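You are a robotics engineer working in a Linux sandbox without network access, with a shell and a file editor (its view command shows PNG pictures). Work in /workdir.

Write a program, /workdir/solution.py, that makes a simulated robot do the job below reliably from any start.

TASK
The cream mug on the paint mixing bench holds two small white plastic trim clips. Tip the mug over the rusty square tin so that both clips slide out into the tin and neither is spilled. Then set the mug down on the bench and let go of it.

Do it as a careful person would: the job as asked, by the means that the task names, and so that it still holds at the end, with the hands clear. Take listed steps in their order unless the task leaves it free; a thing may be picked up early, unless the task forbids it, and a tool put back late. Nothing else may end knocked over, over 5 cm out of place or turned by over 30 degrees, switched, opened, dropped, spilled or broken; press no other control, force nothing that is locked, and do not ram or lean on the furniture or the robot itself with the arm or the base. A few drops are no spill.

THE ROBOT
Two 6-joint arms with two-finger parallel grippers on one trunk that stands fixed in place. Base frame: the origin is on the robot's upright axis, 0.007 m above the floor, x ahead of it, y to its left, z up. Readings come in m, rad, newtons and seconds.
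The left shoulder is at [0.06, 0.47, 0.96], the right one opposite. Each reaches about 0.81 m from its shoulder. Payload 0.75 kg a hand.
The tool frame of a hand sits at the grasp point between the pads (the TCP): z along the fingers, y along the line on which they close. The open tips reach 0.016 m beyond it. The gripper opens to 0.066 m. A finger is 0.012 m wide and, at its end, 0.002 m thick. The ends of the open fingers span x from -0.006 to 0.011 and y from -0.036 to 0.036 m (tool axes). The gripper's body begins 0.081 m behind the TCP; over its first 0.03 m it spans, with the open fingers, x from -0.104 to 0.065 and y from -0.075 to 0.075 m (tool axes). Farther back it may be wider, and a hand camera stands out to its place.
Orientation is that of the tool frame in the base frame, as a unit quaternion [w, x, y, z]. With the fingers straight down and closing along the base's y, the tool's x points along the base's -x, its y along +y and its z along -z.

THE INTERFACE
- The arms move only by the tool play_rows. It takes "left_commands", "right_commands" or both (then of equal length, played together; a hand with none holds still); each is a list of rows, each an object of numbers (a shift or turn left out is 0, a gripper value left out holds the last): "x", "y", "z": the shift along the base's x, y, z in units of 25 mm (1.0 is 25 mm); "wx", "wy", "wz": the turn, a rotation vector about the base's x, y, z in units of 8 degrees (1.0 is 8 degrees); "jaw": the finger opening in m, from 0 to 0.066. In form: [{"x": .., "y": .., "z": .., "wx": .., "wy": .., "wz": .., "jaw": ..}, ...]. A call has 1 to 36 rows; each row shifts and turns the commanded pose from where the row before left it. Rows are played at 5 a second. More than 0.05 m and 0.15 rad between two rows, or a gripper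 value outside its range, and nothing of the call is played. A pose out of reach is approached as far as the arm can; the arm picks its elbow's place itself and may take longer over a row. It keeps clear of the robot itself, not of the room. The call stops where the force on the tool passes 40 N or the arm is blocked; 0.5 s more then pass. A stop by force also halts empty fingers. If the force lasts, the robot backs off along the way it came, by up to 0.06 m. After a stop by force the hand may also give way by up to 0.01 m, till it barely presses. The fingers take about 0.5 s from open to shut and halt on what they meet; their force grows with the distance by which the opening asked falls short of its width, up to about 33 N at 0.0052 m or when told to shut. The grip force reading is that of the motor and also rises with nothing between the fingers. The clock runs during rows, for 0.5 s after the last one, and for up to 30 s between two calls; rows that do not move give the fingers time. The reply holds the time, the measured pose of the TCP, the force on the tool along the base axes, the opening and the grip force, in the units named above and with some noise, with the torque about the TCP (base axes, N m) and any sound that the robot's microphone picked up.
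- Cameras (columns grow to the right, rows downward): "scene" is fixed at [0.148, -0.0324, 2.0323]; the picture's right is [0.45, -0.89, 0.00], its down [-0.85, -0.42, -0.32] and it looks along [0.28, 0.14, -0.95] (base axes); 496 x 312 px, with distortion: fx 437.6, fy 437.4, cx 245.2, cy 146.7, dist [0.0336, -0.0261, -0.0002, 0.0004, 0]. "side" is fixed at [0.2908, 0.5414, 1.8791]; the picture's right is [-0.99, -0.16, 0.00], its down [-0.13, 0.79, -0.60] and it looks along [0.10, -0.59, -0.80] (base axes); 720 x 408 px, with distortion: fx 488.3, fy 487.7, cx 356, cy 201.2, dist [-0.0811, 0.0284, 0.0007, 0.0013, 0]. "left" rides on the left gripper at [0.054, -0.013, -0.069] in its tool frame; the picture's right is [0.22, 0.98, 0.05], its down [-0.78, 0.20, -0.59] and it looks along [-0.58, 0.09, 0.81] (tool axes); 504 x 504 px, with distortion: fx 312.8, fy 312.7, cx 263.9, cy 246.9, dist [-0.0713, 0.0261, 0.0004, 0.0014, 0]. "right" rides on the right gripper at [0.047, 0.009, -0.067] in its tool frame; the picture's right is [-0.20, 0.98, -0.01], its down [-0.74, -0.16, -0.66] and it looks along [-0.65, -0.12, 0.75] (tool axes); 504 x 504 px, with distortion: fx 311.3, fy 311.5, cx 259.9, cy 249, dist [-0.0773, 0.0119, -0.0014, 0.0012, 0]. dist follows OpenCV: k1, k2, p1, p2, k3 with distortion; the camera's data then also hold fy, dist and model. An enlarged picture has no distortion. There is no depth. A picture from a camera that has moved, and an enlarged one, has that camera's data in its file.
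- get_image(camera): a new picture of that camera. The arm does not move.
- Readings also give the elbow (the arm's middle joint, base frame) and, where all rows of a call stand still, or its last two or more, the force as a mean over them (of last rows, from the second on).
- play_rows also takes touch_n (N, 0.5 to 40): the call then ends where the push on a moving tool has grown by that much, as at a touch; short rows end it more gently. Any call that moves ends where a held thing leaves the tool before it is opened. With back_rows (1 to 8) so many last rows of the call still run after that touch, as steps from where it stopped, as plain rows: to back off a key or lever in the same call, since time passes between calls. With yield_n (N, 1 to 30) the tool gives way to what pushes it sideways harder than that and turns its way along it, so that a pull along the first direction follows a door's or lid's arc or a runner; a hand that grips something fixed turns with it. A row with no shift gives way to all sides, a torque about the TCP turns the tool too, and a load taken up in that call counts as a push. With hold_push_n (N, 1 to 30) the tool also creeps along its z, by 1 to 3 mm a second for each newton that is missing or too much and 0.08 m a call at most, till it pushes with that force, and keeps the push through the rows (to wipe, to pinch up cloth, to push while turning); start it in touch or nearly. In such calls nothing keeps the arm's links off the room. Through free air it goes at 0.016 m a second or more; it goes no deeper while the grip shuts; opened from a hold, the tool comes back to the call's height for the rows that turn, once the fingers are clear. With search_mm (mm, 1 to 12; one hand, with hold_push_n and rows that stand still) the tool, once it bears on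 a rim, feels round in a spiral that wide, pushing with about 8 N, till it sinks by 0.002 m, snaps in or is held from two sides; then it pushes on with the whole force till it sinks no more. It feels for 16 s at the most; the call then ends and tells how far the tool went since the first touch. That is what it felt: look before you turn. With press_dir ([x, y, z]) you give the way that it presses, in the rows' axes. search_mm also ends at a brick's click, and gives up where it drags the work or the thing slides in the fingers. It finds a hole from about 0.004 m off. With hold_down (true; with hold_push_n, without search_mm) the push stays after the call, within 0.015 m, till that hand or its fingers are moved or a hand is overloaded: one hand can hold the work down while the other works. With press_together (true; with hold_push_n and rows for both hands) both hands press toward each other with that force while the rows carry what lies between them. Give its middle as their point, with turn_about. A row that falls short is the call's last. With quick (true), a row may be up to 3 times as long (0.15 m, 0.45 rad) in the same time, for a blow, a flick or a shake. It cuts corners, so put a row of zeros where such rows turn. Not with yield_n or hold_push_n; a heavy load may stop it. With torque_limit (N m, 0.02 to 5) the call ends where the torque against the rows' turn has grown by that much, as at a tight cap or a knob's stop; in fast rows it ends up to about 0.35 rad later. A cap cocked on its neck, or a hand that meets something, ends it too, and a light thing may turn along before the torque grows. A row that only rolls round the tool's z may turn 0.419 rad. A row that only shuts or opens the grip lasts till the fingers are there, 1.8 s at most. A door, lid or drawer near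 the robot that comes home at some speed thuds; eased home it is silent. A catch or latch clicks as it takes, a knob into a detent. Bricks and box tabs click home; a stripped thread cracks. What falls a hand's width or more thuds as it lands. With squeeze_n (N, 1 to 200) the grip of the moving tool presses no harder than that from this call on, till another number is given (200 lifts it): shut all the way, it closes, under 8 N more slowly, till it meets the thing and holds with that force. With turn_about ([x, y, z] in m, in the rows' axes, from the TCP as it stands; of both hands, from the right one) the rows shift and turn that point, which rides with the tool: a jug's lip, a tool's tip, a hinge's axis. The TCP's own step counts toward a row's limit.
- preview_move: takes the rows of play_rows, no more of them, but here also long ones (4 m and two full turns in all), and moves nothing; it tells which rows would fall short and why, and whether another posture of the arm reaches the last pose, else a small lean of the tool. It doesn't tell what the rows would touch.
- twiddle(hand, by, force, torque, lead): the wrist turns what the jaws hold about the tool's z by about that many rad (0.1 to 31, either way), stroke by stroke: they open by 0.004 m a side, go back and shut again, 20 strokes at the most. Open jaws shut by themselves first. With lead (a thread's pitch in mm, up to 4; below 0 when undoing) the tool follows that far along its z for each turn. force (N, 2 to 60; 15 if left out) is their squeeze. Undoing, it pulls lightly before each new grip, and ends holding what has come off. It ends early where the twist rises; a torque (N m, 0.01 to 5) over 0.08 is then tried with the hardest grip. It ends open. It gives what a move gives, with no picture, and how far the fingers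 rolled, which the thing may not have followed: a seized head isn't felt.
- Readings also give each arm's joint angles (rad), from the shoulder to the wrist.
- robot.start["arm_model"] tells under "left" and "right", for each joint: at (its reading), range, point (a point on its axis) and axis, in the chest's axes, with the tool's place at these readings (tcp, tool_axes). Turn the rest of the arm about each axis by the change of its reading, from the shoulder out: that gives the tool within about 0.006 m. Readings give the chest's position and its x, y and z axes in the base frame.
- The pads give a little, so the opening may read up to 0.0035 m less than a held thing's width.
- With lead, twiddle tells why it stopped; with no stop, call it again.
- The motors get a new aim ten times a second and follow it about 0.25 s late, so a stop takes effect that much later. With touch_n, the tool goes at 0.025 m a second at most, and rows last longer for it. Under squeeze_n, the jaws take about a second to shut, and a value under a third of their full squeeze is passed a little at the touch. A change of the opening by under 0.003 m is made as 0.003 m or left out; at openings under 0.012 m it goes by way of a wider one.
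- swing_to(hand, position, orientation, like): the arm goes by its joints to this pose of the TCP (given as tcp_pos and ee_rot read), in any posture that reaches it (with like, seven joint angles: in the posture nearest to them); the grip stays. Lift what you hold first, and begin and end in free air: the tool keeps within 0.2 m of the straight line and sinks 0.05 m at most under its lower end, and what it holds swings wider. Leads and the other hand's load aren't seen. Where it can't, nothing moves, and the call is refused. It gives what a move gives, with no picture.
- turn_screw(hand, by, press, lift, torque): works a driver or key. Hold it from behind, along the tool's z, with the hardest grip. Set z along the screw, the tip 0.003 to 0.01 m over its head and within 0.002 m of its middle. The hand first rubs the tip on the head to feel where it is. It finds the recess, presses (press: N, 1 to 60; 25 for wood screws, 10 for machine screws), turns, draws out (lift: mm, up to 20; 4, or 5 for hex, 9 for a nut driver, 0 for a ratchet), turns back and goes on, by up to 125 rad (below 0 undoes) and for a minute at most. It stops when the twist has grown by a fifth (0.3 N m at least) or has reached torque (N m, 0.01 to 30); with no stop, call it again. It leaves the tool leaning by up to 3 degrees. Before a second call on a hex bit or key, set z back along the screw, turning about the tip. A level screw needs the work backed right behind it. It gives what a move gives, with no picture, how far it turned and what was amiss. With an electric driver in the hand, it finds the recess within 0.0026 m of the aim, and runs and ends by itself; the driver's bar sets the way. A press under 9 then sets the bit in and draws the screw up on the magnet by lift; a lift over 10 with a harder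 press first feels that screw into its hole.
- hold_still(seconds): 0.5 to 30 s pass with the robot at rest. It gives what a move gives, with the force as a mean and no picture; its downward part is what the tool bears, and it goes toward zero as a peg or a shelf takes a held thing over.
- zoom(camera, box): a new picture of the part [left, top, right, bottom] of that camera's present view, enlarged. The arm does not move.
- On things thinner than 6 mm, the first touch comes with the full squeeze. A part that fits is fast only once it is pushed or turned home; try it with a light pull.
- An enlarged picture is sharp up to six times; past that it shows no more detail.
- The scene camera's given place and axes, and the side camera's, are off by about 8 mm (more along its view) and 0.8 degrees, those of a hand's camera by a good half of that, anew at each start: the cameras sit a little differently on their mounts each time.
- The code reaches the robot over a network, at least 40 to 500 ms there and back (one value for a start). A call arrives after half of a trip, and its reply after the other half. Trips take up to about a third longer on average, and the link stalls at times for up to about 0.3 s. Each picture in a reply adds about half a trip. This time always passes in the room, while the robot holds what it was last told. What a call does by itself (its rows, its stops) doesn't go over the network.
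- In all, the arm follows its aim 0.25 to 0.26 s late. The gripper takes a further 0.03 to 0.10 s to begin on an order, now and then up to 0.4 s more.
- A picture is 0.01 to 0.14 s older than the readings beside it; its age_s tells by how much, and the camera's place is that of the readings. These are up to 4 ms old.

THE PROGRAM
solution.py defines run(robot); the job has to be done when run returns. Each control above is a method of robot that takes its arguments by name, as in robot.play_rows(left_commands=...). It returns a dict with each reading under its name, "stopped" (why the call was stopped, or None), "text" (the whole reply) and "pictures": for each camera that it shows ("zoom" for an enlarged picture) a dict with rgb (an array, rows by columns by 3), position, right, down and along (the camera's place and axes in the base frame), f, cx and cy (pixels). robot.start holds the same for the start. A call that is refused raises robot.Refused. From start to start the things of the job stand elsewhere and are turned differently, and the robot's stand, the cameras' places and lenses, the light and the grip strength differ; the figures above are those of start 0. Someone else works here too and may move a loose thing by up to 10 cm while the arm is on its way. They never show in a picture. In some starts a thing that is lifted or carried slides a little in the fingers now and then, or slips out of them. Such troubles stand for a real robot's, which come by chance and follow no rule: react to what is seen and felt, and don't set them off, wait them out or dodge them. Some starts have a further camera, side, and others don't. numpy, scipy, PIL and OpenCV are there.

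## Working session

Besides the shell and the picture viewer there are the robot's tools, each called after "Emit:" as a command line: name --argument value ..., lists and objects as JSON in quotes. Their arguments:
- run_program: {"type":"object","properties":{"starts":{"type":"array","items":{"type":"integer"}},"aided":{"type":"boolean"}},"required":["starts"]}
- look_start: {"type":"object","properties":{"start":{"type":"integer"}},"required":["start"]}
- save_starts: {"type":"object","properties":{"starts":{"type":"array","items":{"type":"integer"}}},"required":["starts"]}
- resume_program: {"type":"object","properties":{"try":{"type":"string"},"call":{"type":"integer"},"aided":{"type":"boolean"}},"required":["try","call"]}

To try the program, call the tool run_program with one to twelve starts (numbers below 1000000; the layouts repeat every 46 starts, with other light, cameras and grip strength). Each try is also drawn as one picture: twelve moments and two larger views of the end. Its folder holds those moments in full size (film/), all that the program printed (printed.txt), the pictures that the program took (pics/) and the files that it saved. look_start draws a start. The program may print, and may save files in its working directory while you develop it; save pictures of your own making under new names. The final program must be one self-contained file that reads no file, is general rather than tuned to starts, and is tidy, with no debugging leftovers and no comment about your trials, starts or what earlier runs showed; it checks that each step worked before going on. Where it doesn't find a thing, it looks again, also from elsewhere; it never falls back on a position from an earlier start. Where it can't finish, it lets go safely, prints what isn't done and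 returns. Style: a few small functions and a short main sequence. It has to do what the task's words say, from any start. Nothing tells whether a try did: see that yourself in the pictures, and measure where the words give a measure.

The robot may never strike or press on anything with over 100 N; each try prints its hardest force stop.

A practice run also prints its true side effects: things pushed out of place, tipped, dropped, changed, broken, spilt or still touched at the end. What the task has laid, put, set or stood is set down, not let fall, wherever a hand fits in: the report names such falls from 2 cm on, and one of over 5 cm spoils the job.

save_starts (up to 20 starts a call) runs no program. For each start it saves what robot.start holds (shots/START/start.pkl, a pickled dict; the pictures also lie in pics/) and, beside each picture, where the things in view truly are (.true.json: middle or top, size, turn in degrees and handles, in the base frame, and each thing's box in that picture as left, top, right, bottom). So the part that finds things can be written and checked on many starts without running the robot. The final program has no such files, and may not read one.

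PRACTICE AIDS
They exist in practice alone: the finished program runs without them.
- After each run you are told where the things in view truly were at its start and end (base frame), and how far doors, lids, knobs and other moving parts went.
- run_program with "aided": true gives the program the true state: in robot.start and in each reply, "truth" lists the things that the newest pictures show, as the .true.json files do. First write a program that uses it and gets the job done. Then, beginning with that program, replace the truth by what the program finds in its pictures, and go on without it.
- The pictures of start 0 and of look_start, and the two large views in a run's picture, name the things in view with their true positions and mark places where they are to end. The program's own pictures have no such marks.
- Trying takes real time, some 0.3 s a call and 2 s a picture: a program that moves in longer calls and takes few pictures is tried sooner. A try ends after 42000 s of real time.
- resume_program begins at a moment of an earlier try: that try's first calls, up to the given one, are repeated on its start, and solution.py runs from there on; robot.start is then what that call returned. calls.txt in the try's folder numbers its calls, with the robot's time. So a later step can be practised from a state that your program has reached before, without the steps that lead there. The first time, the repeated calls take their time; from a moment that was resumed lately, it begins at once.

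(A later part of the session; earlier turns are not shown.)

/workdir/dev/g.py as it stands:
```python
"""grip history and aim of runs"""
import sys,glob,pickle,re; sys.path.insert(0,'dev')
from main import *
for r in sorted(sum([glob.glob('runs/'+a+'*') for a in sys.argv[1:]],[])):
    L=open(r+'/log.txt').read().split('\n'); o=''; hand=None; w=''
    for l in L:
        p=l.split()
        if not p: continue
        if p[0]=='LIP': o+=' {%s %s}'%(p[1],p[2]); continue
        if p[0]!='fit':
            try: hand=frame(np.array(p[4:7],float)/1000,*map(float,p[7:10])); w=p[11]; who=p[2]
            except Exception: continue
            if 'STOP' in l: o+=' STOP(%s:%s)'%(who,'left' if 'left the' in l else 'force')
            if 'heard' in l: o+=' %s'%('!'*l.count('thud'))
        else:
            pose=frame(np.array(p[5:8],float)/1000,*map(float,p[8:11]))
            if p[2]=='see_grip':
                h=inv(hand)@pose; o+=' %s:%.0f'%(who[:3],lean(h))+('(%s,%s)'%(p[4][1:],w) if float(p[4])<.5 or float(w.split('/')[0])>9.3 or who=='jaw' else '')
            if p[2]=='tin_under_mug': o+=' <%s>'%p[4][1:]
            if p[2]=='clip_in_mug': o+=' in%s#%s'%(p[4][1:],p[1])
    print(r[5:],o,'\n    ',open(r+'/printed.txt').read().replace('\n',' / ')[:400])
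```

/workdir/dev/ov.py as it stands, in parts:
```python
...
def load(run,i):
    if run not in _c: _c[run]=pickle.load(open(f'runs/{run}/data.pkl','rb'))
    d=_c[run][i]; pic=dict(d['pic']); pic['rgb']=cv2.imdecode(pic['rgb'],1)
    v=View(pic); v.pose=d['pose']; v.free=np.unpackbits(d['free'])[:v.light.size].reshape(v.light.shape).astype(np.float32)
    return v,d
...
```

Emit:
run_program --starts '[2,3,4,5,7,8,9,10,11,15,16,19]' --aided true

```text
start 2: the program ran to its end; ended at 83 s after 65 calls; force stops 0; side effects: none; picture: runs/015_start2/film.png
truly, at the start (base frame, m): mug middle [0.539, -0.02, 0.928], turned 165.0 degrees; rusty brush tin middle [0.548, 0.313, 0.943], turned 4.0 degrees; trim clip middle [0.544, -0.021, 0.896], turned -105.0 degrees; trim clip middle [0.569, -0.028, 0.896], turned -105.0 degrees; masking tape roll middle [0.407, 0.315, 0.934], turned 153.0 degrees; spray gun cup middle [0.433, 0.645, 0.938], turned -129.0 degrees; masking tape roll middle [0.479, 0.509, 0.893], turned -102.0 degrees; stirring stick middle [0.426, -0.221, 0.884], turned -60.0 degrees; mixing cup middle [0.613, -0.362, 0.936], turned -87.0 degrees; spray gun cup middle [0.62, 0.61, 0.938], turned -138.0 degrees; engine enamel tin middle [0.453, 0.803, 0.929], turned -109.0 degrees
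truly, at the end (base frame, m): mug middle [0.543, -0.023, 0.928], turned 165.0 degrees; rusty brush tin middle [0.548, 0.313, 0.943], turned 4.0 degrees; trim clip middle [0.543, 0.354, 0.889], turned -53.0 degrees; trim clip middle [0.503, 0.281, 0.889], turned 78.0 degrees; masking tape roll middle [0.407, 0.315, 0.934], turned 153.0 degrees; spray gun cup middle [0.433, 0.645, 0.938], turned -129.0 degrees; masking tape roll middle [0.479, 0.509, 0.893], turned -102.0 degrees; stirring stick middle [0.426, -0.221, 0.884], turned -60.0 degrees; mixing cup middle [0.613, -0.362, 0.936], turned -87.0 degrees; spray gun cup middle [0.62, 0.61, 0.938], turned -138.0 degrees; engine enamel tin middle [0.453, 0.803, 0.929], turned -109.0 degrees
truly, parts that move: mixing bench right drawer slides from 0 (shut) to 336 (open) mm: 55.9 at the start, 55.9 to 55.9 on the way, 55.9 at the end; kitchen scale tare button slides from 0 (shut) to 2 (open) mm: -0 at the start, -0 to -0 on the way, -0 at the end; gun washer start button slides from 0 (shut) to 4 (open) mm: -0 at the start, -0 to -0 on the way, -0 at the end
The mug has been emptied over the tin and stands on the bench.

start 3: the program ran to its end; ended at 98 s after 66 calls; force stops 0; side effects: none; picture: runs/015_start3/film.png
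truly, at the start (base frame, m): mug middle [0.614, -0.076, 0.93], turned -158.0 degrees; rusty brush tin middle [0.52, 0.061, 0.945], turned -65.0 degrees; trim clip middle [0.619, -0.074, 0.898], turned -68.0 degrees; trim clip middle [0.643, -0.065, 0.898], turned -68.0 degrees; masking tape roll middle [0.329, 0.542, 0.895], turned -51.0 degrees; masking tape roll middle [0.358, 0.381, 0.895], turned -120.0 degrees; spray gun cup middle [0.303, 0.716, 0.94], turned -99.0 degrees; spray gun cup middle [0.443, 0.723, 0.94], turned -100.0 degrees; kitchen scale tare button middle [0.573, 0.346, 0.901], slid to -0.0 (shut 0.0, open 0.002); stirring stick middle [0.519, -0.277, 0.886], turned -114.0 degrees; mixing bench middle drawer middle [0.432, 0.562, 0.743], slid to 0.0 (shut 0.0, open 0.336)
truly, at the end (base frame, m): mug middle [0.617, -0.079, 0.93], turned -160.0 degrees; rusty brush tin middle [0.52, 0.061, 0.945], turned -65.0 degrees; trim clip middle [0.541, 0.09, 0.891], turned -73.0 degrees; trim clip middle [0.517, 0.039, 0.893], turned 24.0 degrees; masking tape roll middle [0.329, 0.542, 0.895], turned -51.0 degrees; masking tape roll middle [0.358, 0.381, 0.895], turned -120.0 degrees; spray gun cup middle [0.303, 0.716, 0.94], turned -99.0 degrees; spray gun cup middle [0.443, 0.723, 0.94], turned -100.0 degrees; kitchen scale tare button middle [0.573, 0.346, 0.901], slid to -0.0 (shut 0.0, open 0.002); stirring stick middle [0.519, -0.277, 0.886], turned -114.0 degrees; mixing bench middle drawer middle [0.432, 0.562, 0.743], slid to 0.0 (shut 0.0, open 0.336)
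truly, parts that move: kitchen scale tare button slides from 0 (shut) to 2 (open) mm: -0 at the start, -0 to -0 on the way, -0 at the end; mixing bench middle drawer slides from 0 (shut) to 336 (open) mm: 0 at the start, 0 to 0 on the way, 0 at the end; mixing bench right drawer slides from 0 (shut) to 336 (open) mm: 58.6 at the start, 58.6 to 58.6 on the way, 58.6 at the end
The mug has been emptied over the tin and stands on the bench.

start 4: the program ran to its end; ended at 161 s after 117 calls; force stops 1, the hardest at 40 N; side effects: mug tipped; picture: runs/015_start4/film.png
truly, at the start (base frame, m): 
truly, at the end (base frame, m): 
Trouble: the mug does not stand upright
Trouble: no camera shows the mug standing on the bench
Not done: the clips are not in the tin.

start 5: the program ran to its end; ended at 77 s after 60 calls; force stops 0; side effects: none; picture: runs/015_start5/film.png
truly, at the start (base frame, m): mug middle [0.389, -0.095, 0.921], turned 173.0 degrees; rusty brush tin middle [0.351, 0.089, 0.936], turned -16.0 degrees; trim clip middle [0.394, -0.096, 0.889], turned -97.0 degrees; trim clip middle [0.42, -0.099, 0.889], turned -97.0 degrees; masking tape roll middle [0.275, 0.526, 0.886], turned -82.0 degrees; masking tape roll middle [0.324, 0.371, 0.886], turned -106.0 degrees; spray gun cup middle [0.25, 0.678, 0.931], turned -96.0 degrees; spray gun cup middle [0.389, 0.694, 0.931], turned -97.0 degrees; stirring stick middle [0.347, -0.251, 0.878], turned -92.0 degrees; engine enamel tin middle [0.243, 0.823, 0.923], turned -97.0 degrees; kitchen scale tare button middle [0.616, 0.302, 0.893], slid to -0.0 (shut 0.0, open 0.002)
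truly, at the end (base frame, m): mug middle [0.392, -0.094, 0.921], turned 170.0 degrees; rusty brush tin middle [0.351, 0.089, 0.936], turned -16.0 degrees; trim clip middle [0.404, 0.114, 0.884], turned -174.0 degrees; trim clip middle [0.389, 0.074, 0.882], turned -133.0 degrees; masking tape roll middle [0.275, 0.526, 0.886], turned -82.0 degrees; masking tape roll middle [0.324, 0.371, 0.886], turned -106.0 degrees; spray gun cup middle [0.25, 0.678, 0.931], turned -96.0 degrees; spray gun cup middle [0.389, 0.694, 0.931], turned -97.0 degrees; stirring stick middle [0.347, -0.251, 0.878], turned -92.0 degrees; engine enamel tin middle [0.243, 0.823, 0.923], turned -97.0 degrees; kitchen scale tare button middle [0.616, 0.302, 0.893], slid to -0.0 (shut 0.0, open 0.002)
truly, parts that move: kitchen scale tare button slides from 0 (shut) to 2 (open) mm: -0 at the start, -0 to -0 on the way, -0 at the end; mixing bench right drawer slides from 0 (shut) to 336 (open) mm: 0 at the start, 0 to 0 on the way, 0 at the end; gun washer start button slides from 0 (shut) to 4 (open) mm: -0 at the start, -0 to -0 on the way, -0 at the end
The mug has been emptied over the tin and stands on the bench.

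start 7: the program ran to its end; ended at 79 s after 62 calls; force stops 0; side effects: none; picture: runs/015_start7/film.png
truly, at the start (base frame, m): mug middle [0.425, -0.167, 0.936], turned -176.0 degrees; rusty brush tin middle [0.469, 0.008, 0.951], turned -143.0 degrees; trim clip middle [0.43, -0.167, 0.904], turned -86.0 degrees; trim clip middle [0.456, -0.165, 0.904], turned -86.0 degrees; masking tape roll middle [0.379, 0.474, 0.942], turned 103.0 degrees; spray gun cup middle [0.373, 0.628, 0.946], turned -103.0 degrees; stirring stick middle [0.353, -0.296, 0.893], turned -80.0 degrees; masking tape roll middle [0.412, 0.276, 0.901], turned -102.0 degrees; spray gun cup middle [0.512, 0.626, 0.946], turned -104.0 degrees; engine enamel tin middle [0.384, 0.773, 0.938], turned -104.0 degrees; gun washer start button middle [0.613, 0.665, 0.959], slid to -0.0 (shut 0.0, open 0.004); mixing bench middle drawer middle [0.454, 0.467, 0.749], slid to 0.0384 (shut 0.0, open 0.336)
truly, at the end (base frame, m): mug middle [0.424, -0.168, 0.936], turned -177.0 degrees; rusty brush tin middle [0.469, 0.008, 0.951], turned -143.0 degrees; trim clip middle [0.472, 0.064, 0.897], turned 113.0 degrees; trim clip middle [0.461, -0.008, 0.899], turned -141.0 degrees; masking tape roll middle [0.379, 0.474, 0.942], turned 103.0 degrees; spray gun cup middle [0.373, 0.628, 0.946], turned -103.0 degrees; stirring stick middle [0.353, -0.296, 0.893], turned -80.0 degrees; masking tape roll middle [0.412, 0.276, 0.901], turned -102.0 degrees; spray gun cup middle [0.512, 0.626, 0.946], turned -104.0 degrees; engine enamel tin middle [0.384, 0.773, 0.938], turned -104.0 degrees; gun washer start button middle [0.613, 0.665, 0.959], slid to -0.0 (shut 0.0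, open 0.004); mixing bench middle drawer middle [0.454, 0.467, 0.749], slid to 0.0384 (shut 0.0, open 0.336)
truly, parts that move: gun washer start button slides from 0 (shut) to 4 (open) mm: -0 at the start, -0 to -0 on the way, -0 at the end; mixing bench middle drawer slides from 0 (shut) to 336 (open) mm: 38.4 at the start, 38.4 to 38.4 on the way, 38.4 at the end; mixing bench right drawer slides from 0 (shut) to 336 (open) mm: 0 at the start, 0 to 0 on the way, 0 at the end; kitchen scale tare button slides from 0 (shut) to 2 (open) mm: -0 at the start, -0 to -0 on the way, -0 at the end
The mug has been emptied over the tin and stands on the bench.

start 8: the program ran to its end; ended at 179 s after 129 calls; force stops 0; side effects: none; picture: runs/015_start8/film.png
truly, at the start (base frame, m): mug middle [0.542, -0.094, 0.928], turned 171.0 degrees; rusty brush tin middle [0.575, 0.14, 0.943], turned 116.0 degrees; trim clip middle [0.547, -0.095, 0.896], turned -99.0 degrees; trim clip middle [0.572, -0.099, 0.896], turned -99.0 degrees; masking tape roll middle [0.427, 0.451, 0.893], turned -96.0 degrees; masking tape roll middle [0.408, 0.616, 0.893], turned 137.0 degrees; spray gun cup middle [0.343, 0.752, 0.938], turned -99.0 degrees; spray gun cup middle [0.456, 0.733, 0.938], turned -123.0 degrees; stirring stick middle [0.455, -0.237, 0.884], turned -114.0 degrees
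truly, at the end (base frame, m): mug middle [0.487, -0.022, 0.928], turned 175.0 degrees; rusty brush tin middle [0.575, 0.141, 0.943], turned 116.0 degrees; trim clip middle [0.58, 0.166, 0.889], turned 56.0 degrees; trim clip middle [0.558, 0.156, 0.889], turned 36.0 degrees; masking tape roll middle [0.427, 0.451, 0.893], turned -96.0 degrees; masking tape roll middle [0.408, 0.616, 0.893], turned 137.0 degrees; spray gun cup middle [0.343, 0.752, 0.938], turned -99.0 degrees; spray gun cup middle [0.456, 0.733, 0.938], turned -123.0 degrees; stirring stick middle [0.455, -0.237, 0.884], turned -114.0 degrees
truly, parts that move: mixing bench right drawer slides from 0 (shut) to 336 (open) mm: 50.1 at the start, 50.1 to 50.1 on the way, 50.1 at the end; kitchen scale tare button slides from 0 (shut) to 2 (open) mm: -0 at the start, -0 to -0 on the way, -0 at the end
Trouble: the mug is not where it was
Trouble: the mug is not where it was
The mug has been emptied over the tin and stands on the bench.

start 9: the program ran to its end; ended at 79 s after 66 calls; force stops 0; side effects: none; picture: runs/015_start9/film.png
truly, at the start (base frame, m): mug middle [0.455, -0.114, 0.936], turned 164.0 degrees; rusty brush tin middle [0.46, 0.053, 0.951], turned -110.0 degrees; trim clip middle [0.459, -0.115, 0.904], turned -106.0 degrees; trim clip middle [0.484, -0.122, 0.904], turned -106.0 degrees; masking tape roll middle [0.333, 0.462, 0.901], turned -91.0 degrees; spray gun cup middle [0.334, 0.617, 0.946], turned -105.0 degrees; masking tape roll middle [0.331, 0.292, 0.901], turned -103.0 degrees; spray gun cup middle [0.473, 0.609, 0.946], turned -106.0 degrees; stirring stick middle [0.345, -0.25, 0.892], turned -94.0 degrees; engine enamel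 tin middle [0.351, 0.761, 0.937], turned -107.0 degrees; gun washer start button middle [0.575, 0.643, 0.958], slid to -0.0 (shut 0.0, open 0.004); mixing cup middle [0.602, -0.327, 0.944], turned -131.0 degrees; mixing bench middle drawer middle [0.446, 0.45, 0.749], slid to 0.0 (shut 0.0, open 0.336)
truly, at the end (base frame, m): mug middle [0.457, -0.122, 0.936], turned -177.0 degrees; rusty brush tin middle [0.46, 0.053, 0.951], turned -110.0 degrees; trim clip middle [0.431, 0.039, 0.897], turned -31.0 degrees; trim clip middle [0.425, 0.105, 0.899], turned -17.0 degrees; masking tape roll middle [0.333, 0.462, 0.901], turned -91.0 degrees; spray gun cup middle [0.334, 0.617, 0.946], turned -105.0 degrees; masking tape roll middle [0.331, 0.292, 0.901], turned -103.0 degrees; spray gun cup middle [0.473, 0.609, 0.946], turned -106.0 degrees; stirring stick middle [0.345, -0.25, 0.892], turned -94.0 degrees; engine enamel tin middle [0.351, 0.761, 0.937], turned -107.0 degrees; gun washer start button middle [0.575, 0.643, 0.958], slid to -0.0 (shut 0.0, open 0.004); mixing cup middle [0.602, -0.327, 0.944], turned -131.0 degrees; mixing bench middle drawer middle [0.446, 0.45, 0.749], slid to 0.0 (shut 0.0, open 0.336)
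truly, parts that move: gun washer start button slides from 0 (shut) to 4 (open) mm: -0 at the start, -0 to -0 on the way, -0 at the end; mixing bench middle drawer slides from 0 (shut) to 336 (open) mm: 0 at the start, 0 to 0 on the way, 0 at the end; mixing bench right drawer slides from 0 (shut) to 336 (open) mm: 0 at the start, 0 to 0 on the way, 0 at the end; kitchen scale tare button slides from 0 (shut) to 2 (open) mm: -0 at the start, -0 to -0 on the way, -0 at the end
The mug has been emptied over the tin and stands on the bench.

start 10: the program ran to its end; ended at 86 s after 64 calls; force stops 0; side effects: none; picture: runs/015_start10/film.png
truly, at the start (base frame, m): mug middle [0.461, -0.068, 0.925], turned -172.0 degrees; rusty brush tin middle [0.451, 0.084, 0.94], turned 55.0 degrees; trim clip middle [0.466, -0.068, 0.893], turned -82.0 degrees; trim clip middle [0.491, -0.064, 0.893], turned -82.0 degrees; masking tape roll middle [0.282, 0.468, 0.89], turned -86.0 degrees; spray gun cup middle [0.269, 0.621, 0.935], turned -100.0 degrees; spray gun cup middle [0.408, 0.627, 0.935], turned -101.0 degrees; masking tape roll middle [0.297, 0.297, 0.89], turned -98.0 degrees; stirring stick middle [0.411, -0.306, 0.882], turned -47.0 degrees; gun washer start button middle [0.506, 0.671, 0.948], slid to -0.0 (shut 0.0, open 0.004); mixing cup middle [0.565, -0.34, 0.933], turned -57.0 degrees; engine enamel tin middle [0.272, 0.767, 0.927], turned -101.0 degrees; mixing bench middle drawer middle [0.396, 0.466, 0.738], slid to 0.0 (shut 0.0, open 0.336)
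truly, at the end (base frame, m): mug middle [0.461, -0.069, 0.925], turned -167.0 degrees; rusty brush tin middle [0.451, 0.084, 0.94], turned 55.0 degrees; trim clip middle [0.411, 0.062, 0.886], turned 167.0 degrees; trim clip middle [0.432, 0.038, 0.886], turned -32.0 degrees; masking tape roll middle [0.282, 0.468, 0.89], turned -86.0 degrees; spray gun cup middle [0.269, 0.621, 0.935], turned -100.0 degrees; spray gun cup middle [0.408, 0.627, 0.935], turned -101.0 degrees; masking tape roll middle [0.297, 0.297, 0.89], turned -98.0 degrees; stirring stick middle [0.411, -0.306, 0.882], turned -47.0 degrees; gun washer start button middle [0.506, 0.671, 0.948], slid to -0.0 (shut 0.0, open 0.004); mixing cup middle [0.565, -0.34, 0.933], turned -57.0 degrees; engine enamel tin middle [0.272, 0.767, 0.927], turned -101.0 degrees; mixing bench middle drawer middle [0.396, 0.466, 0.738], slid to 0.0 (shut 0.0, open 0.336)
truly, parts that move: gun washer start button slides from 0 (shut) to 4 (open) mm: -0 at the start, -0 to -0 on the way, -0 at the end; mixing bench middle drawer slides from 0 (shut) to 336 (open) mm: 0 at the start, 0 to 0 on the way, 0 at the end; mixing bench right drawer slides from 0 (shut) to 336 (open) mm: 0 at the start, 0 to 0 on the way, 0 at the end; kitchen scale tare button slides from 0 (shut) to 2 (open) mm: -0 at the start, -0 to -0 on the way, -0 at the end
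The mug has been emptied over the tin and stands on the bench.

start 11: the program ran to its end; ended at 92 s after 61 calls; force stops 0; side effects: none; picture: runs/015_start11/film.png
truly, at the start (base frame, m): mug middle [0.389, -0.159, 0.931], turned 173.0 degrees; rusty brush tin middle [0.458, 0.025, 0.946], turned -127.0 degrees; masking tape roll middle [0.386, 0.472, 0.896], turned -94.0 degrees; spray gun cup middle [0.395, 0.626, 0.941], turned -108.0 degrees; stirring stick middle [0.337, -0.338, 0.888], turned -72.0 degrees; masking tape roll middle [0.375, 0.301, 0.896], turned -106.0 degrees; spray gun cup middle [0.533, 0.611, 0.941], turned -109.0 degrees; mixing cup middle [0.603, -0.399, 0.939], turned -121.0 degrees; engine enamel tin middle [0.419, 0.769, 0.933], turned -110.0 degrees; gun washer start button middle [0.637, 0.64, 0.954], slid to -0.0 (shut 0.0, open 0.004)
truly, at the end (base frame, m): mug middle [0.389, -0.161, 0.931], turned 175.0 degrees; rusty brush tin middle [0.458, 0.025, 0.946], turned -127.0 degrees; trim clip middle [0.5, 0.053, 0.892], turned 123.0 degrees; trim clip middle [0.462, 0.057, 0.892], turned 37.0 degrees; masking tape roll middle [0.386, 0.472, 0.896], turned -94.0 degrees; spray gun cup middle [0.395, 0.626, 0.941], turned -108.0 degrees; stirring stick middle [0.337, -0.338, 0.888], turned -72.0 degrees; masking tape roll middle [0.375, 0.301, 0.896], turned -106.0 degrees; spray gun cup middle [0.533, 0.611, 0.941], turned -109.0 degrees; mixing cup middle [0.603, -0.399, 0.939], turned -121.0 degrees; engine enamel tin middle [0.419, 0.769, 0.933], turned -110.0 degrees; gun washer start button middle [0.637, 0.64, 0.954], slid to -0.0 (shut 0.0, open 0.004)
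truly, parts that move: gun washer start button slides from 0 (shut) to 4 (open) mm: -0 at the start, -0 to -0 on the way, -0 at the end; mixing bench right drawer slides from 0 (shut) to 336 (open) mm: 0 at the start, 0 to 0 on the way, 0 at the end; kitchen scale tare button slides from 0 (shut) to 2 (open) mm: -0 at the start, -0 to -0 on the way, -0 at the end
The mug has been emptied over the tin and stands on the bench.

start 15: the program ran to its end; ended at 77 s after 48 calls; force stops 0; side effects: mug tipped; picture: runs/015_start15/film.png
truly, at the start (base frame, m): mug middle [0.637, -0.155, 0.931], turned -170.0 degrees; rusty brush tin middle [0.584, 0.18, 0.946], turned -165.0 degrees; trim clip middle [0.642, -0.154, 0.899], turned -80.0 degrees; trim clip middle [0.667, -0.15, 0.899], turned -80.0 degrees; masking tape roll middle [0.395, 0.479, 0.896], turned -85.0 degrees; spray gun cup middle [0.38, 0.633, 0.941], turned -99.0 degrees; masking tape roll middle [0.41, 0.309, 0.936], turned 173.0 degrees; spray gun cup middle [0.519, 0.639, 0.941], turned -100.0 degrees; stirring stick middle [0.536, -0.321, 0.887], turned -75.0 degrees; engine enamel tin middle [0.382, 0.778, 0.932], turned -101.0 degrees; gun washer start button middle [0.617, 0.684, 0.953], slid to -0.0 (shut 0.0, open 0.004); mixing bench middle drawer middle [0.459, 0.476, 0.744], slid to 0.0502 (shut 0.0, open 0.336)
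truly, at the end (base frame, m): mug middle [0.45, -0.099, 0.914], turned -101.0 degrees; rusty brush tin middle [0.584, 0.18, 0.946], turned -165.0 degrees; masking tape roll middle [0.395, 0.479, 0.896], turned -85.0 degrees; spray gun cup middle [0.38, 0.633, 0.941], turned -99.0 degrees; masking tape roll middle [0.41, 0.309, 0.936], turned 173.0 degrees; spray gun cup middle [0.519, 0.639, 0.941], turned -100.0 degrees; stirring stick middle [0.536, -0.321, 0.887], turned -75.0 degrees; engine enamel tin middle [0.382, 0.778, 0.932], turned -101.0 degrees; mixing bench middle drawer middle [0.459, 0.476, 0.744], slid to 0.0502 (shut 0.0, open 0.336)
truly, parts that move: gun washer start button slides from 0 (shut) to 4 (open) mm: -0 at the start, -0 to -0 on the way, -0 at the end; mixing bench middle drawer slides from 0 (shut) to 336 (open) mm: 50.2 at the start, 50.2 to 50.2 on the way, 50.2 at the end; mixing bench right drawer slides from 0 (shut) to 336 (open) mm: 0 at the start, 0 to 0 on the way, 0 at the end; kitchen scale tare button slides from 0 (shut) to 2 (open) mm: -0 at the start, -0 to -0 on the way, -0 at the end
Trouble: the right hand did not get to its goal
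Trouble: no camera shows the mug standing on the bench
Not done: the clips are not in the tin.

start 16: the program ran to its end; ended at 88 s after 64 calls; force stops 0; side effects: none; picture: runs/015_start16/film.png
truly, at the start (base frame, m): mug middle [0.593, -0.093, 0.934], turned 166.0 degrees; rusty brush tin middle [0.545, 0.06, 0.949], turned 165.0 degrees; trim clip middle [0.597, -0.094, 0.902], turned -104.0 degrees; trim clip middle [0.623, -0.1, 0.902], turned -104.0 degrees; masking tape roll middle [0.406, 0.516, 0.94], turned -77.0 degrees; masking tape roll middle [0.411, 0.345, 0.94], turned -11.0 degrees; spray gun cup middle [0.401, 0.67, 0.944], turned -103.0 degrees; spray gun cup middle [0.541, 0.668, 0.944], turned -104.0 degrees; stirring stick middle [0.523, -0.284, 0.891], turned -62.0 degrees; engine enamel tin middle [0.413, 0.815, 0.936], turned -104.0 degrees
truly, at the end (base frame, m): mug middle [0.599, -0.097, 0.934], turned -174.0 degrees; rusty brush tin middle [0.545, 0.06, 0.949], turned 165.0 degrees; trim clip middle [0.526, 0.032, 0.895], turned -27.0 degrees; trim clip middle [0.506, 0.044, 0.895], turned 112.0 degrees; masking tape roll middle [0.406, 0.516, 0.94], turned -77.0 degrees; masking tape roll middle [0.411, 0.345, 0.94], turned -11.0 degrees; spray gun cup middle [0.401, 0.67, 0.944], turned -103.0 degrees; spray gun cup middle [0.541, 0.668, 0.944], turned -104.0 degrees; stirring stick middle [0.523, -0.284, 0.891], turned -62.0 degrees; engine enamel tin middle [0.413, 0.815, 0.936], turned -104.0 degrees
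truly, parts that move: mixing bench right drawer slides from 0 (shut) to 336 (open) mm: 0 at the start, 0 to 0 on the way, 0 at the end; kitchen scale tare button slides from 0 (shut) to 2 (open) mm: -0 at the start, -0 to -0 on the way, -0 at the end
The mug has been emptied over the tin and stands on the bench.

start 19: the program ran to its end; ended at 110 s after 74 calls; force stops 0; side effects: none; picture: runs/015_start19/film.png
truly, at the start (base frame, m): mug middle [0.48, 0.036, 0.919], turned 174.0 degrees; rusty brush tin middle [0.491, 0.169, 0.934], turned 70.0 degrees; masking tape roll middle [0.329, 0.481, 0.884], turned -90.0 degrees; spray gun cup middle [0.326, 0.635, 0.929], turned -104.0 degrees; masking tape roll middle [0.338, 0.278, 0.925], turned -58.0 degrees; spray gun cup middle [0.465, 0.631, 0.929], turned -105.0 degrees; engine enamel tin middle [0.339, 0.78, 0.921], turned -105.0 degrees; gun washer start button middle [0.566, 0.668, 0.942], slid to -0.0 (shut 0.0, open 0.004); mixing cup middle [0.598, -0.313, 0.927], turned -91.0 degrees; stirring stick middle [0.364, -0.17, 0.876], turned -62.0 degrees; mixing bench middle drawer middle [0.443, 0.471, 0.732], slid to 0.0 (shut 0.0, open 0.336)
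truly, at the end (base frame, m): mug middle [0.482, 0.038, 0.919], turned 174.0 degrees; rusty brush tin middle [0.583, 0.16, 0.934], turned 68.0 degrees; trim clip middle [0.575, 0.138, 0.88], turned 90.0 degrees; masking tape roll middle [0.329, 0.481, 0.884], turned -90.0 degrees; spray gun cup middle [0.326, 0.635, 0.929], turned -104.0 degrees; masking tape roll middle [0.338, 0.278, 0.925], turned -58.0 degrees; spray gun cup middle [0.465, 0.631, 0.929], turned -105.0 degrees; engine enamel tin middle [0.339, 0.78, 0.921], turned -105.0 degrees; gun washer start button middle [0.566, 0.668, 0.942], slid to -0.0 (shut 0.0, open 0.004); mixing cup middle [0.598, -0.313, 0.927], turned -91.0 degrees; stirring stick middle [0.364, -0.17, 0.876], turned -62.0 degrees
truly, parts that move: gun washer start button slides from 0 (shut) to 4 (open) mm: -0 at the start, -0 to -0 on the way, -0 at the end; mixing bench middle drawer slides from 0 (shut) to 336 (open) mm: 0 at the start, 0 to 0 on the way, 0 at the end; kitchen scale tare button slides from 0 (shut) to 2 (open) mm: -0 at the start, -0 to -0 on the way, -0 at the end; mixing bench right drawer slides from 0 (shut) to 336 (open) mm: 0 at the start, 0 to 0 on the way, 0 at the end
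The mug has been emptied over the tin and stands on the bench.
```

```bash
cd /workdir; python3 dev/g.py 015 | grep -v "^     The mug has"; echo; cut -c1-175 runs/015_start15/log.txt | sed -n '/ jaw /,$p' | head -30
```

```text
015_start10  jaw:30(.57,8.4/25) tak:31 pou:31 in.57#20 aim:31 <.45> {T110 -14,-2,65} !! {T126 -15,-10,64} {T142 -15,-20,70} pou:32 in.56#25 sin:30 
015_start11  jaw:28(.71,8.6/22) tak:28 pou:30 in.54#18 aim:30 <.42> {T106 -25,3,58} !! {T123 -24,-5,58} {T139 -27,-15,63} pou:29 in.55#23 sin:28 
015_start15  jaw:28(.62,8.6/29) tak:32 
     Trouble: the right hand did not get to its goal / Trouble: no camera shows the mug standing on the bench / Not done: the clips are not in the tin. / 
015_start16  jaw:32(.52,8.7/28) tak:32 pou:33 in.52#18 aim:27 <.47> {T102 -15,-5,59} ! {T117 -14,-5,58} ! {T136 -17,-14,65} pou:26 sin:26 
015_start19  jaw:31(.56,9.0/33) tak:31 pou:30 in.53#18 aim:30 <.41> aim:30 <.39> {T105 -15,4,47} ! {T121 -18,12,44} ! {T137 -20,23,49} pou:30 in.53#28 sin:30 
015_start2  jaw:29(.61,8.4/31) tak:31 pou:32 in.57#18 aim:31 <.50> {T104 -7,3,59} ! {T120 -8,12,59} ! {T137 -10,24,67} pou:32 in.57#23 sin:29 
015_start3  jaw:28(.64,8.6/33) tak:32 pou:32 in.50#18 aim:30 <.44> {T104 -16,-4,32} ! {T120 -18,-12,34} ! {T137 -21,-22,42} pou:33 in.49#23 sin:32 
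015_start4  jaw:28(.65,8.4/28) tak:14(.64,10.6/0) STOP(sink:force) set:-53(.35,8.8/28) set:-67(.27,8.2/28) set:-66(.35,8.2/28) 
     Trouble: the mug does not stand upright / Trouble: no camera shows the mug standing on the bench / Not done: the clips are not in the tin. / 
015_start5  jaw:28(.65,8.4/33) tak:30 pou:31 in.43#18 aim:31 <.42> ! {T108 -11,1,33} ! {T124 -12,-7,33} {T141 -16,-18,42} pou:30 in.47#23 sin:28 
015_start7  jaw:28(.63,8.4/25) tak:27 pou:30 in.45#18 aim:31 <.42> {T110 -13,-3,55} !!! {T126 -13,-4,58} {T142 -14,-12,66} pou:31 in.45#23 sin:28 
015_start8  jaw:28(.60,8.7/29) tak:31 sin:30 jaw:31(.66,8.5/29) tak:32 pou:30 in.52#54 aim:28 <.38> {T109 -18,1,59} !! {T125 -19,-10,63} {T143 -17,-10,70} pou:28 in.60#59 sin:26 
     Trouble: the mug is not where it was / Trouble: the mug is not where it was / The mug has been emptied over the tin and stands on the bench. / 
015_start9  jaw:31(.60,8.4/25) tak:31 pou:30 in.52#18 aim:31 <.36> {T110 -10,-7,42} !! {T127 -10,-6,42} {T111 11,-11,22} pou:50 in.32#23 sin:53(.44,8.0/24) 

26.6 r jaw 8 597.7 -151.7 948.6 16.9 28.8 1.4 w 8.6/29 F 14 st 0.767 ([0.64, -0.153, 0.931], -166.0, 0) 
  fit 15 see_grip mug 0.62 650.0 -137.1 884.5 15.6 0.6 0.2 | off 0.4 3.0 -1.2 4.1 2.6 -1.2
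29.0 r take 3 598.1 -151.4 951.7 16.6 30.8 0.4 w 8.6/30 F 7 st 0.776 ([0.639, -0.152, 0.932], -166.0, 2) 
30.7 r take 4 596.7 -152.5 963.4 16.2 32.2 -0.2 w 8.6/29 F 12 st 0.784 ([0.637, -0.153, 0.942], -165.0, 4) 
32.2 r take 3 598.6 -151.3 974.9 16.2 32.3 -0.2 w 8.6/29 F 12 st 0.792 ([0.638, -0.152, 0.953], -165.0, 4) 
  fit 16 see_grip mug 0.66 649.2 -138.2 908.3 15.7 0.4 -0.9 | off 2.0 0.5 0.8 -0.1 -3.7 0.3
36.5 r set_down 12 481.8 4.6 1007.0 4.9 28.9 0.9 w 11.2/29 F 27 st 0.894 ([0.487, -0.006, 0.955], 167.0, 75) 
38.1 r set_down 4 484.8 6.3 998.5 5.5 26.6 2.6 w 11.0/29 F 17 st 0.886 ([0.49, -0.005, 0.948], 169.0, 75) 
39.6 r set_down 3 486.5 2.4 995.5 5.7 29.6 1.6 w 10.2/29 F 16 st 0.888 ([0.491, -0.007, 0.947], 177.0, 76) 
41.0 r set_down 3 487.4 2.3 994.6 5.8 28.6 3.0 w 10.0/29 F 32 st 0.885 ([0.492, -0.007, 0.947], 178.0, 77) 
44.5 r jaw 8 478.8 4.1 969.2 5.0 30.5 -0.4 w 66.0/1 F 20 st 0.880 ([0.503, -0.018, 0.939], -92.0, 89) 
46.6 r retire 6 413.1 3.8 967.1 3.6 34.2 -2.1 w 65.6/0 F 24 st 0.849 ([0.458, -0.019, 0.938], -98.0, 89) 
49.0 r retire 7 366.9 -73.9 1094.5 2.4 60.1 -0.6 w 65.6/0 F 10 st 0.891 ([0.45, -0.099, 0.914], -101.0, 89) 
53.2 r retire 17 301.2 -474.4 1178.8 71.8 88.1 73.4 w 65.6/0 F 16 st 0.796 ([0.45, -0.099, 0.914], -101.0, 89) 
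  fit 17 recognise mug 0.27 413.8 400.9 875.7 -26.3 0.0 0.0 | off 13.8 -49.1 -4.3 -26.3 0.0 0.0
  fit 18 locate mug 0.28 412.6 407.7 868.1 -87.1 0.0 0.0 | off -4.1 5.6 -7.6 -60.9 0.0 0.0
  fit 19 locate mug 0.27 411.7 409.0 866.7 -143.4 0.0 0.0 | off -0.1 -1.6 -1.4 -1.3 0.0 0.0
  fit 20 recognise mug 0.24 473.0 -100.4 878.7 21.6 0.0 0.0 | off -17.0 19.6 -1.3 21.6 0.0 0.0
  fit 21 locate mug 0.16 474.1 -95.6 881.0 27.2 0.0 0.0 | off 2.8 4.1 2.3 5.5 0.0 0.0
  fit 22 locate mug 0.16 474.3 -95.6 881.3 27.1 0.0 0.0 | off 0.1 -0.1 0.3 -0.0 0.0 0.0
  fit 23 recognise tin 0.58 584.0 166.9 879.9 14.4 0.0 0.0 | off -16.0 -3.1 -0.1 14.4 0.0 0.0
  fit 24 locate tin 0.49 584.0 157.9 886.1 15.3 0.0 0.0 | off -2.2 -8.7 6.2 0.9 0.0 0.0
  fit 25 recognise mug 0.23 456.2 -80.1 878.4 -40.5 0.0 0.0 | off -3.8 -10.1 -1.6 -40.5 0.0 0.0
  fit 26 locate mug 0.19 452.9 -78.5 875.6 -38.3 0.0 0.0 | off -3.6 -1.0 -2.7 2.2 0.0 0.0
  fit 27 recognise mug 0.12 676.0 -529.4 881.3 -130.7 0.0 0.0 | off 6.0 -49.4 1.3 -130.7 0.0 0.0
  fit 28 locate mug 0.08 677.2 -534.9 881.1 -120.6 0.0 0.0 | off 3.4 4.4 -0.2 10.0 0.0 0.0
  fit 29 recognise tin 0.43 571.1 178.7 876.1 14.1 0.0 0.0 | off -28.9 -21.3 -3.9 14.1 0.0 0.0
  fit 30 locate tin 0.46 573.1 187.1 885.4 14.3 0.0 0.0 | off 4.0 7.6 9.3 0.3 0.0 0.0
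65.1 r cameras 12 299.7 -473.0 1161.2 66.4 48.7 -0.4 w 65.6/0 F 7 st 0.688 ([0.45, -0.099, 0.914], -101.0, 89) 
  fit 31 recognise mug 0.28 474.1 -113.2 856.1 22.8 -2.4 -2.2 | off 34.1 56.8 -23.9 22.8 -2.4 -2.2
```

View /workdir/runs/015_start4/film.png

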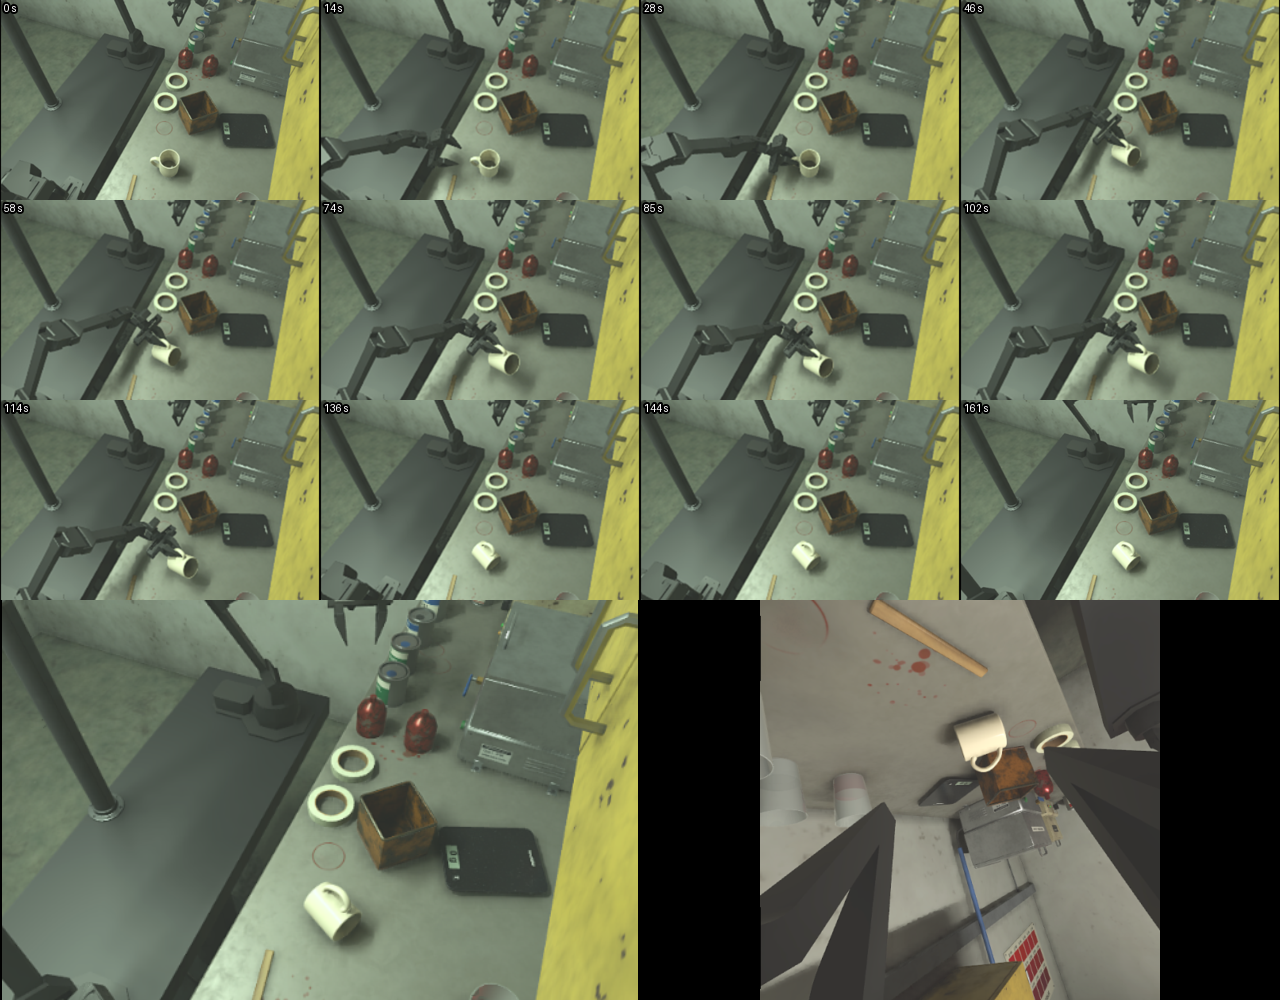

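```bash
cd /workdir && cp dev/main.py dev/main_v4_pinch.py && grep -h "  fit" runs/014_start17/log.txt | cut -c1-120 | head -14; python3 dev/ov.py view/a.png 5 014_start17:1,3,4,5,7,8,9,10 014_start14:8,11; python3 - <<'E'
import glob,pickle,numpy as np
for c in('scene','side'):
    P=np.array([pickle.load(open(f,'rb'))['pictures'][c]['position'] for f in sorted(glob.glob('shots/*/start.pkl'))]); print(c,np.round(np.percentile(P,[0,25,50,75,100],axis=0),2).tolist())
E
```

```text
  fit 0 find_own_fingers fingers 0.76 409.2 -199.4 1051.9 65.3 50.6 0.7 | off 7.8 -5.4 0.1 0.0 0.0 -0.0
  fit 1 run mug 0.57 505.3 -121.1 874.8 8.9 -2.2 -2.1 | off -2.9 -2.5 0.8 3.9 -2.2 -2.1
  fit 2 find_own_fingers fingers 0.78 413.8 -181.3 952.9 67.7 21.9 -3.9 | off -0.2 0.1 -0.0 -0.0 0.0 0.0
  fit 3 run mug 0.62 507.1 -108.3 882.3 10.7 -5.8 -0.6 | off 4.0 12.1 7.8 1.7 -3.7 1.6
  fit 4 run mug 0.57 509.2 -107.3 883.1 9.8 -6.8 0.8 | off 2.4 0.6 0.5 -0.9 -1.0 1.2
  fit 5 run mug 0.50 511.7 -109.2 883.3 6.9 -6.8 -1.3 | off 2.1 -2.3 0.1 -2.8 -0.0 -2.4
  fit 6 run mug 0.45 511.9 -106.6 883.7 11.5 -8.6 -1.7 | off 0.6 2.6 0.3 4.5 -1.9 0.1
  fit 7 run mug 0.43 511.8 -107.6 881.9 5.6 -7.4 -0.2 | off -0.6 -1.0 -1.7 -5.8 1.2 0.6
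  fit 8 chk mug 0.34 505.4 -114.8 876.9 4.2 1.2 -7.8 | off -8.3 -6.3 -5.1 -1.8 9.5 -7.6
  fit 9 chk mug 0.33 502.8 -122.9 1029.7 -4.8 13.1 -9.8 | off -4.5 -30.3 -8.6 -16.5 3.9 -12.2
  fit 10 chk mug 0.33 399.5 -56.8 1074.1 -1.0 80.9 -4.2 | off -9.6 -6.9 -6.8 0.4 8.3 -6.3
  fit 11 chk mug 0.41 503.6 -133.6 1054.9 -9.2 8.3 -17.7 | off 0.8 -0.7 3.5 -5.9 0.6 0.6
  fit 12 chk mug 0.32 509.5 -127.6 891.4 7.3 0.0 -26.5 | off -0.7 -2.6 0.4 0.8 1.3 -1.9
  fit 13 chk mug 0.37 511.1 -130.4 881.9 3.3 -0.1 -26.3 | off -1.6 -1.6 -5.9 -2.7 3.4 1.2
scene [[0.03, -0.64, 1.74], [0.36, -0.51, 1.88], [0.51, -0.05, 2.05], [0.62, 0.04, 2.07], [0.74, 0.74, 2.11]]
side [[-0.39, -1.47, 1.59], [0.12, -0.62, 1.8], [0.6, -0.52, 1.88], [0.79, 0.13, 2.01], [0.87, 0.76, 2.16]]
```

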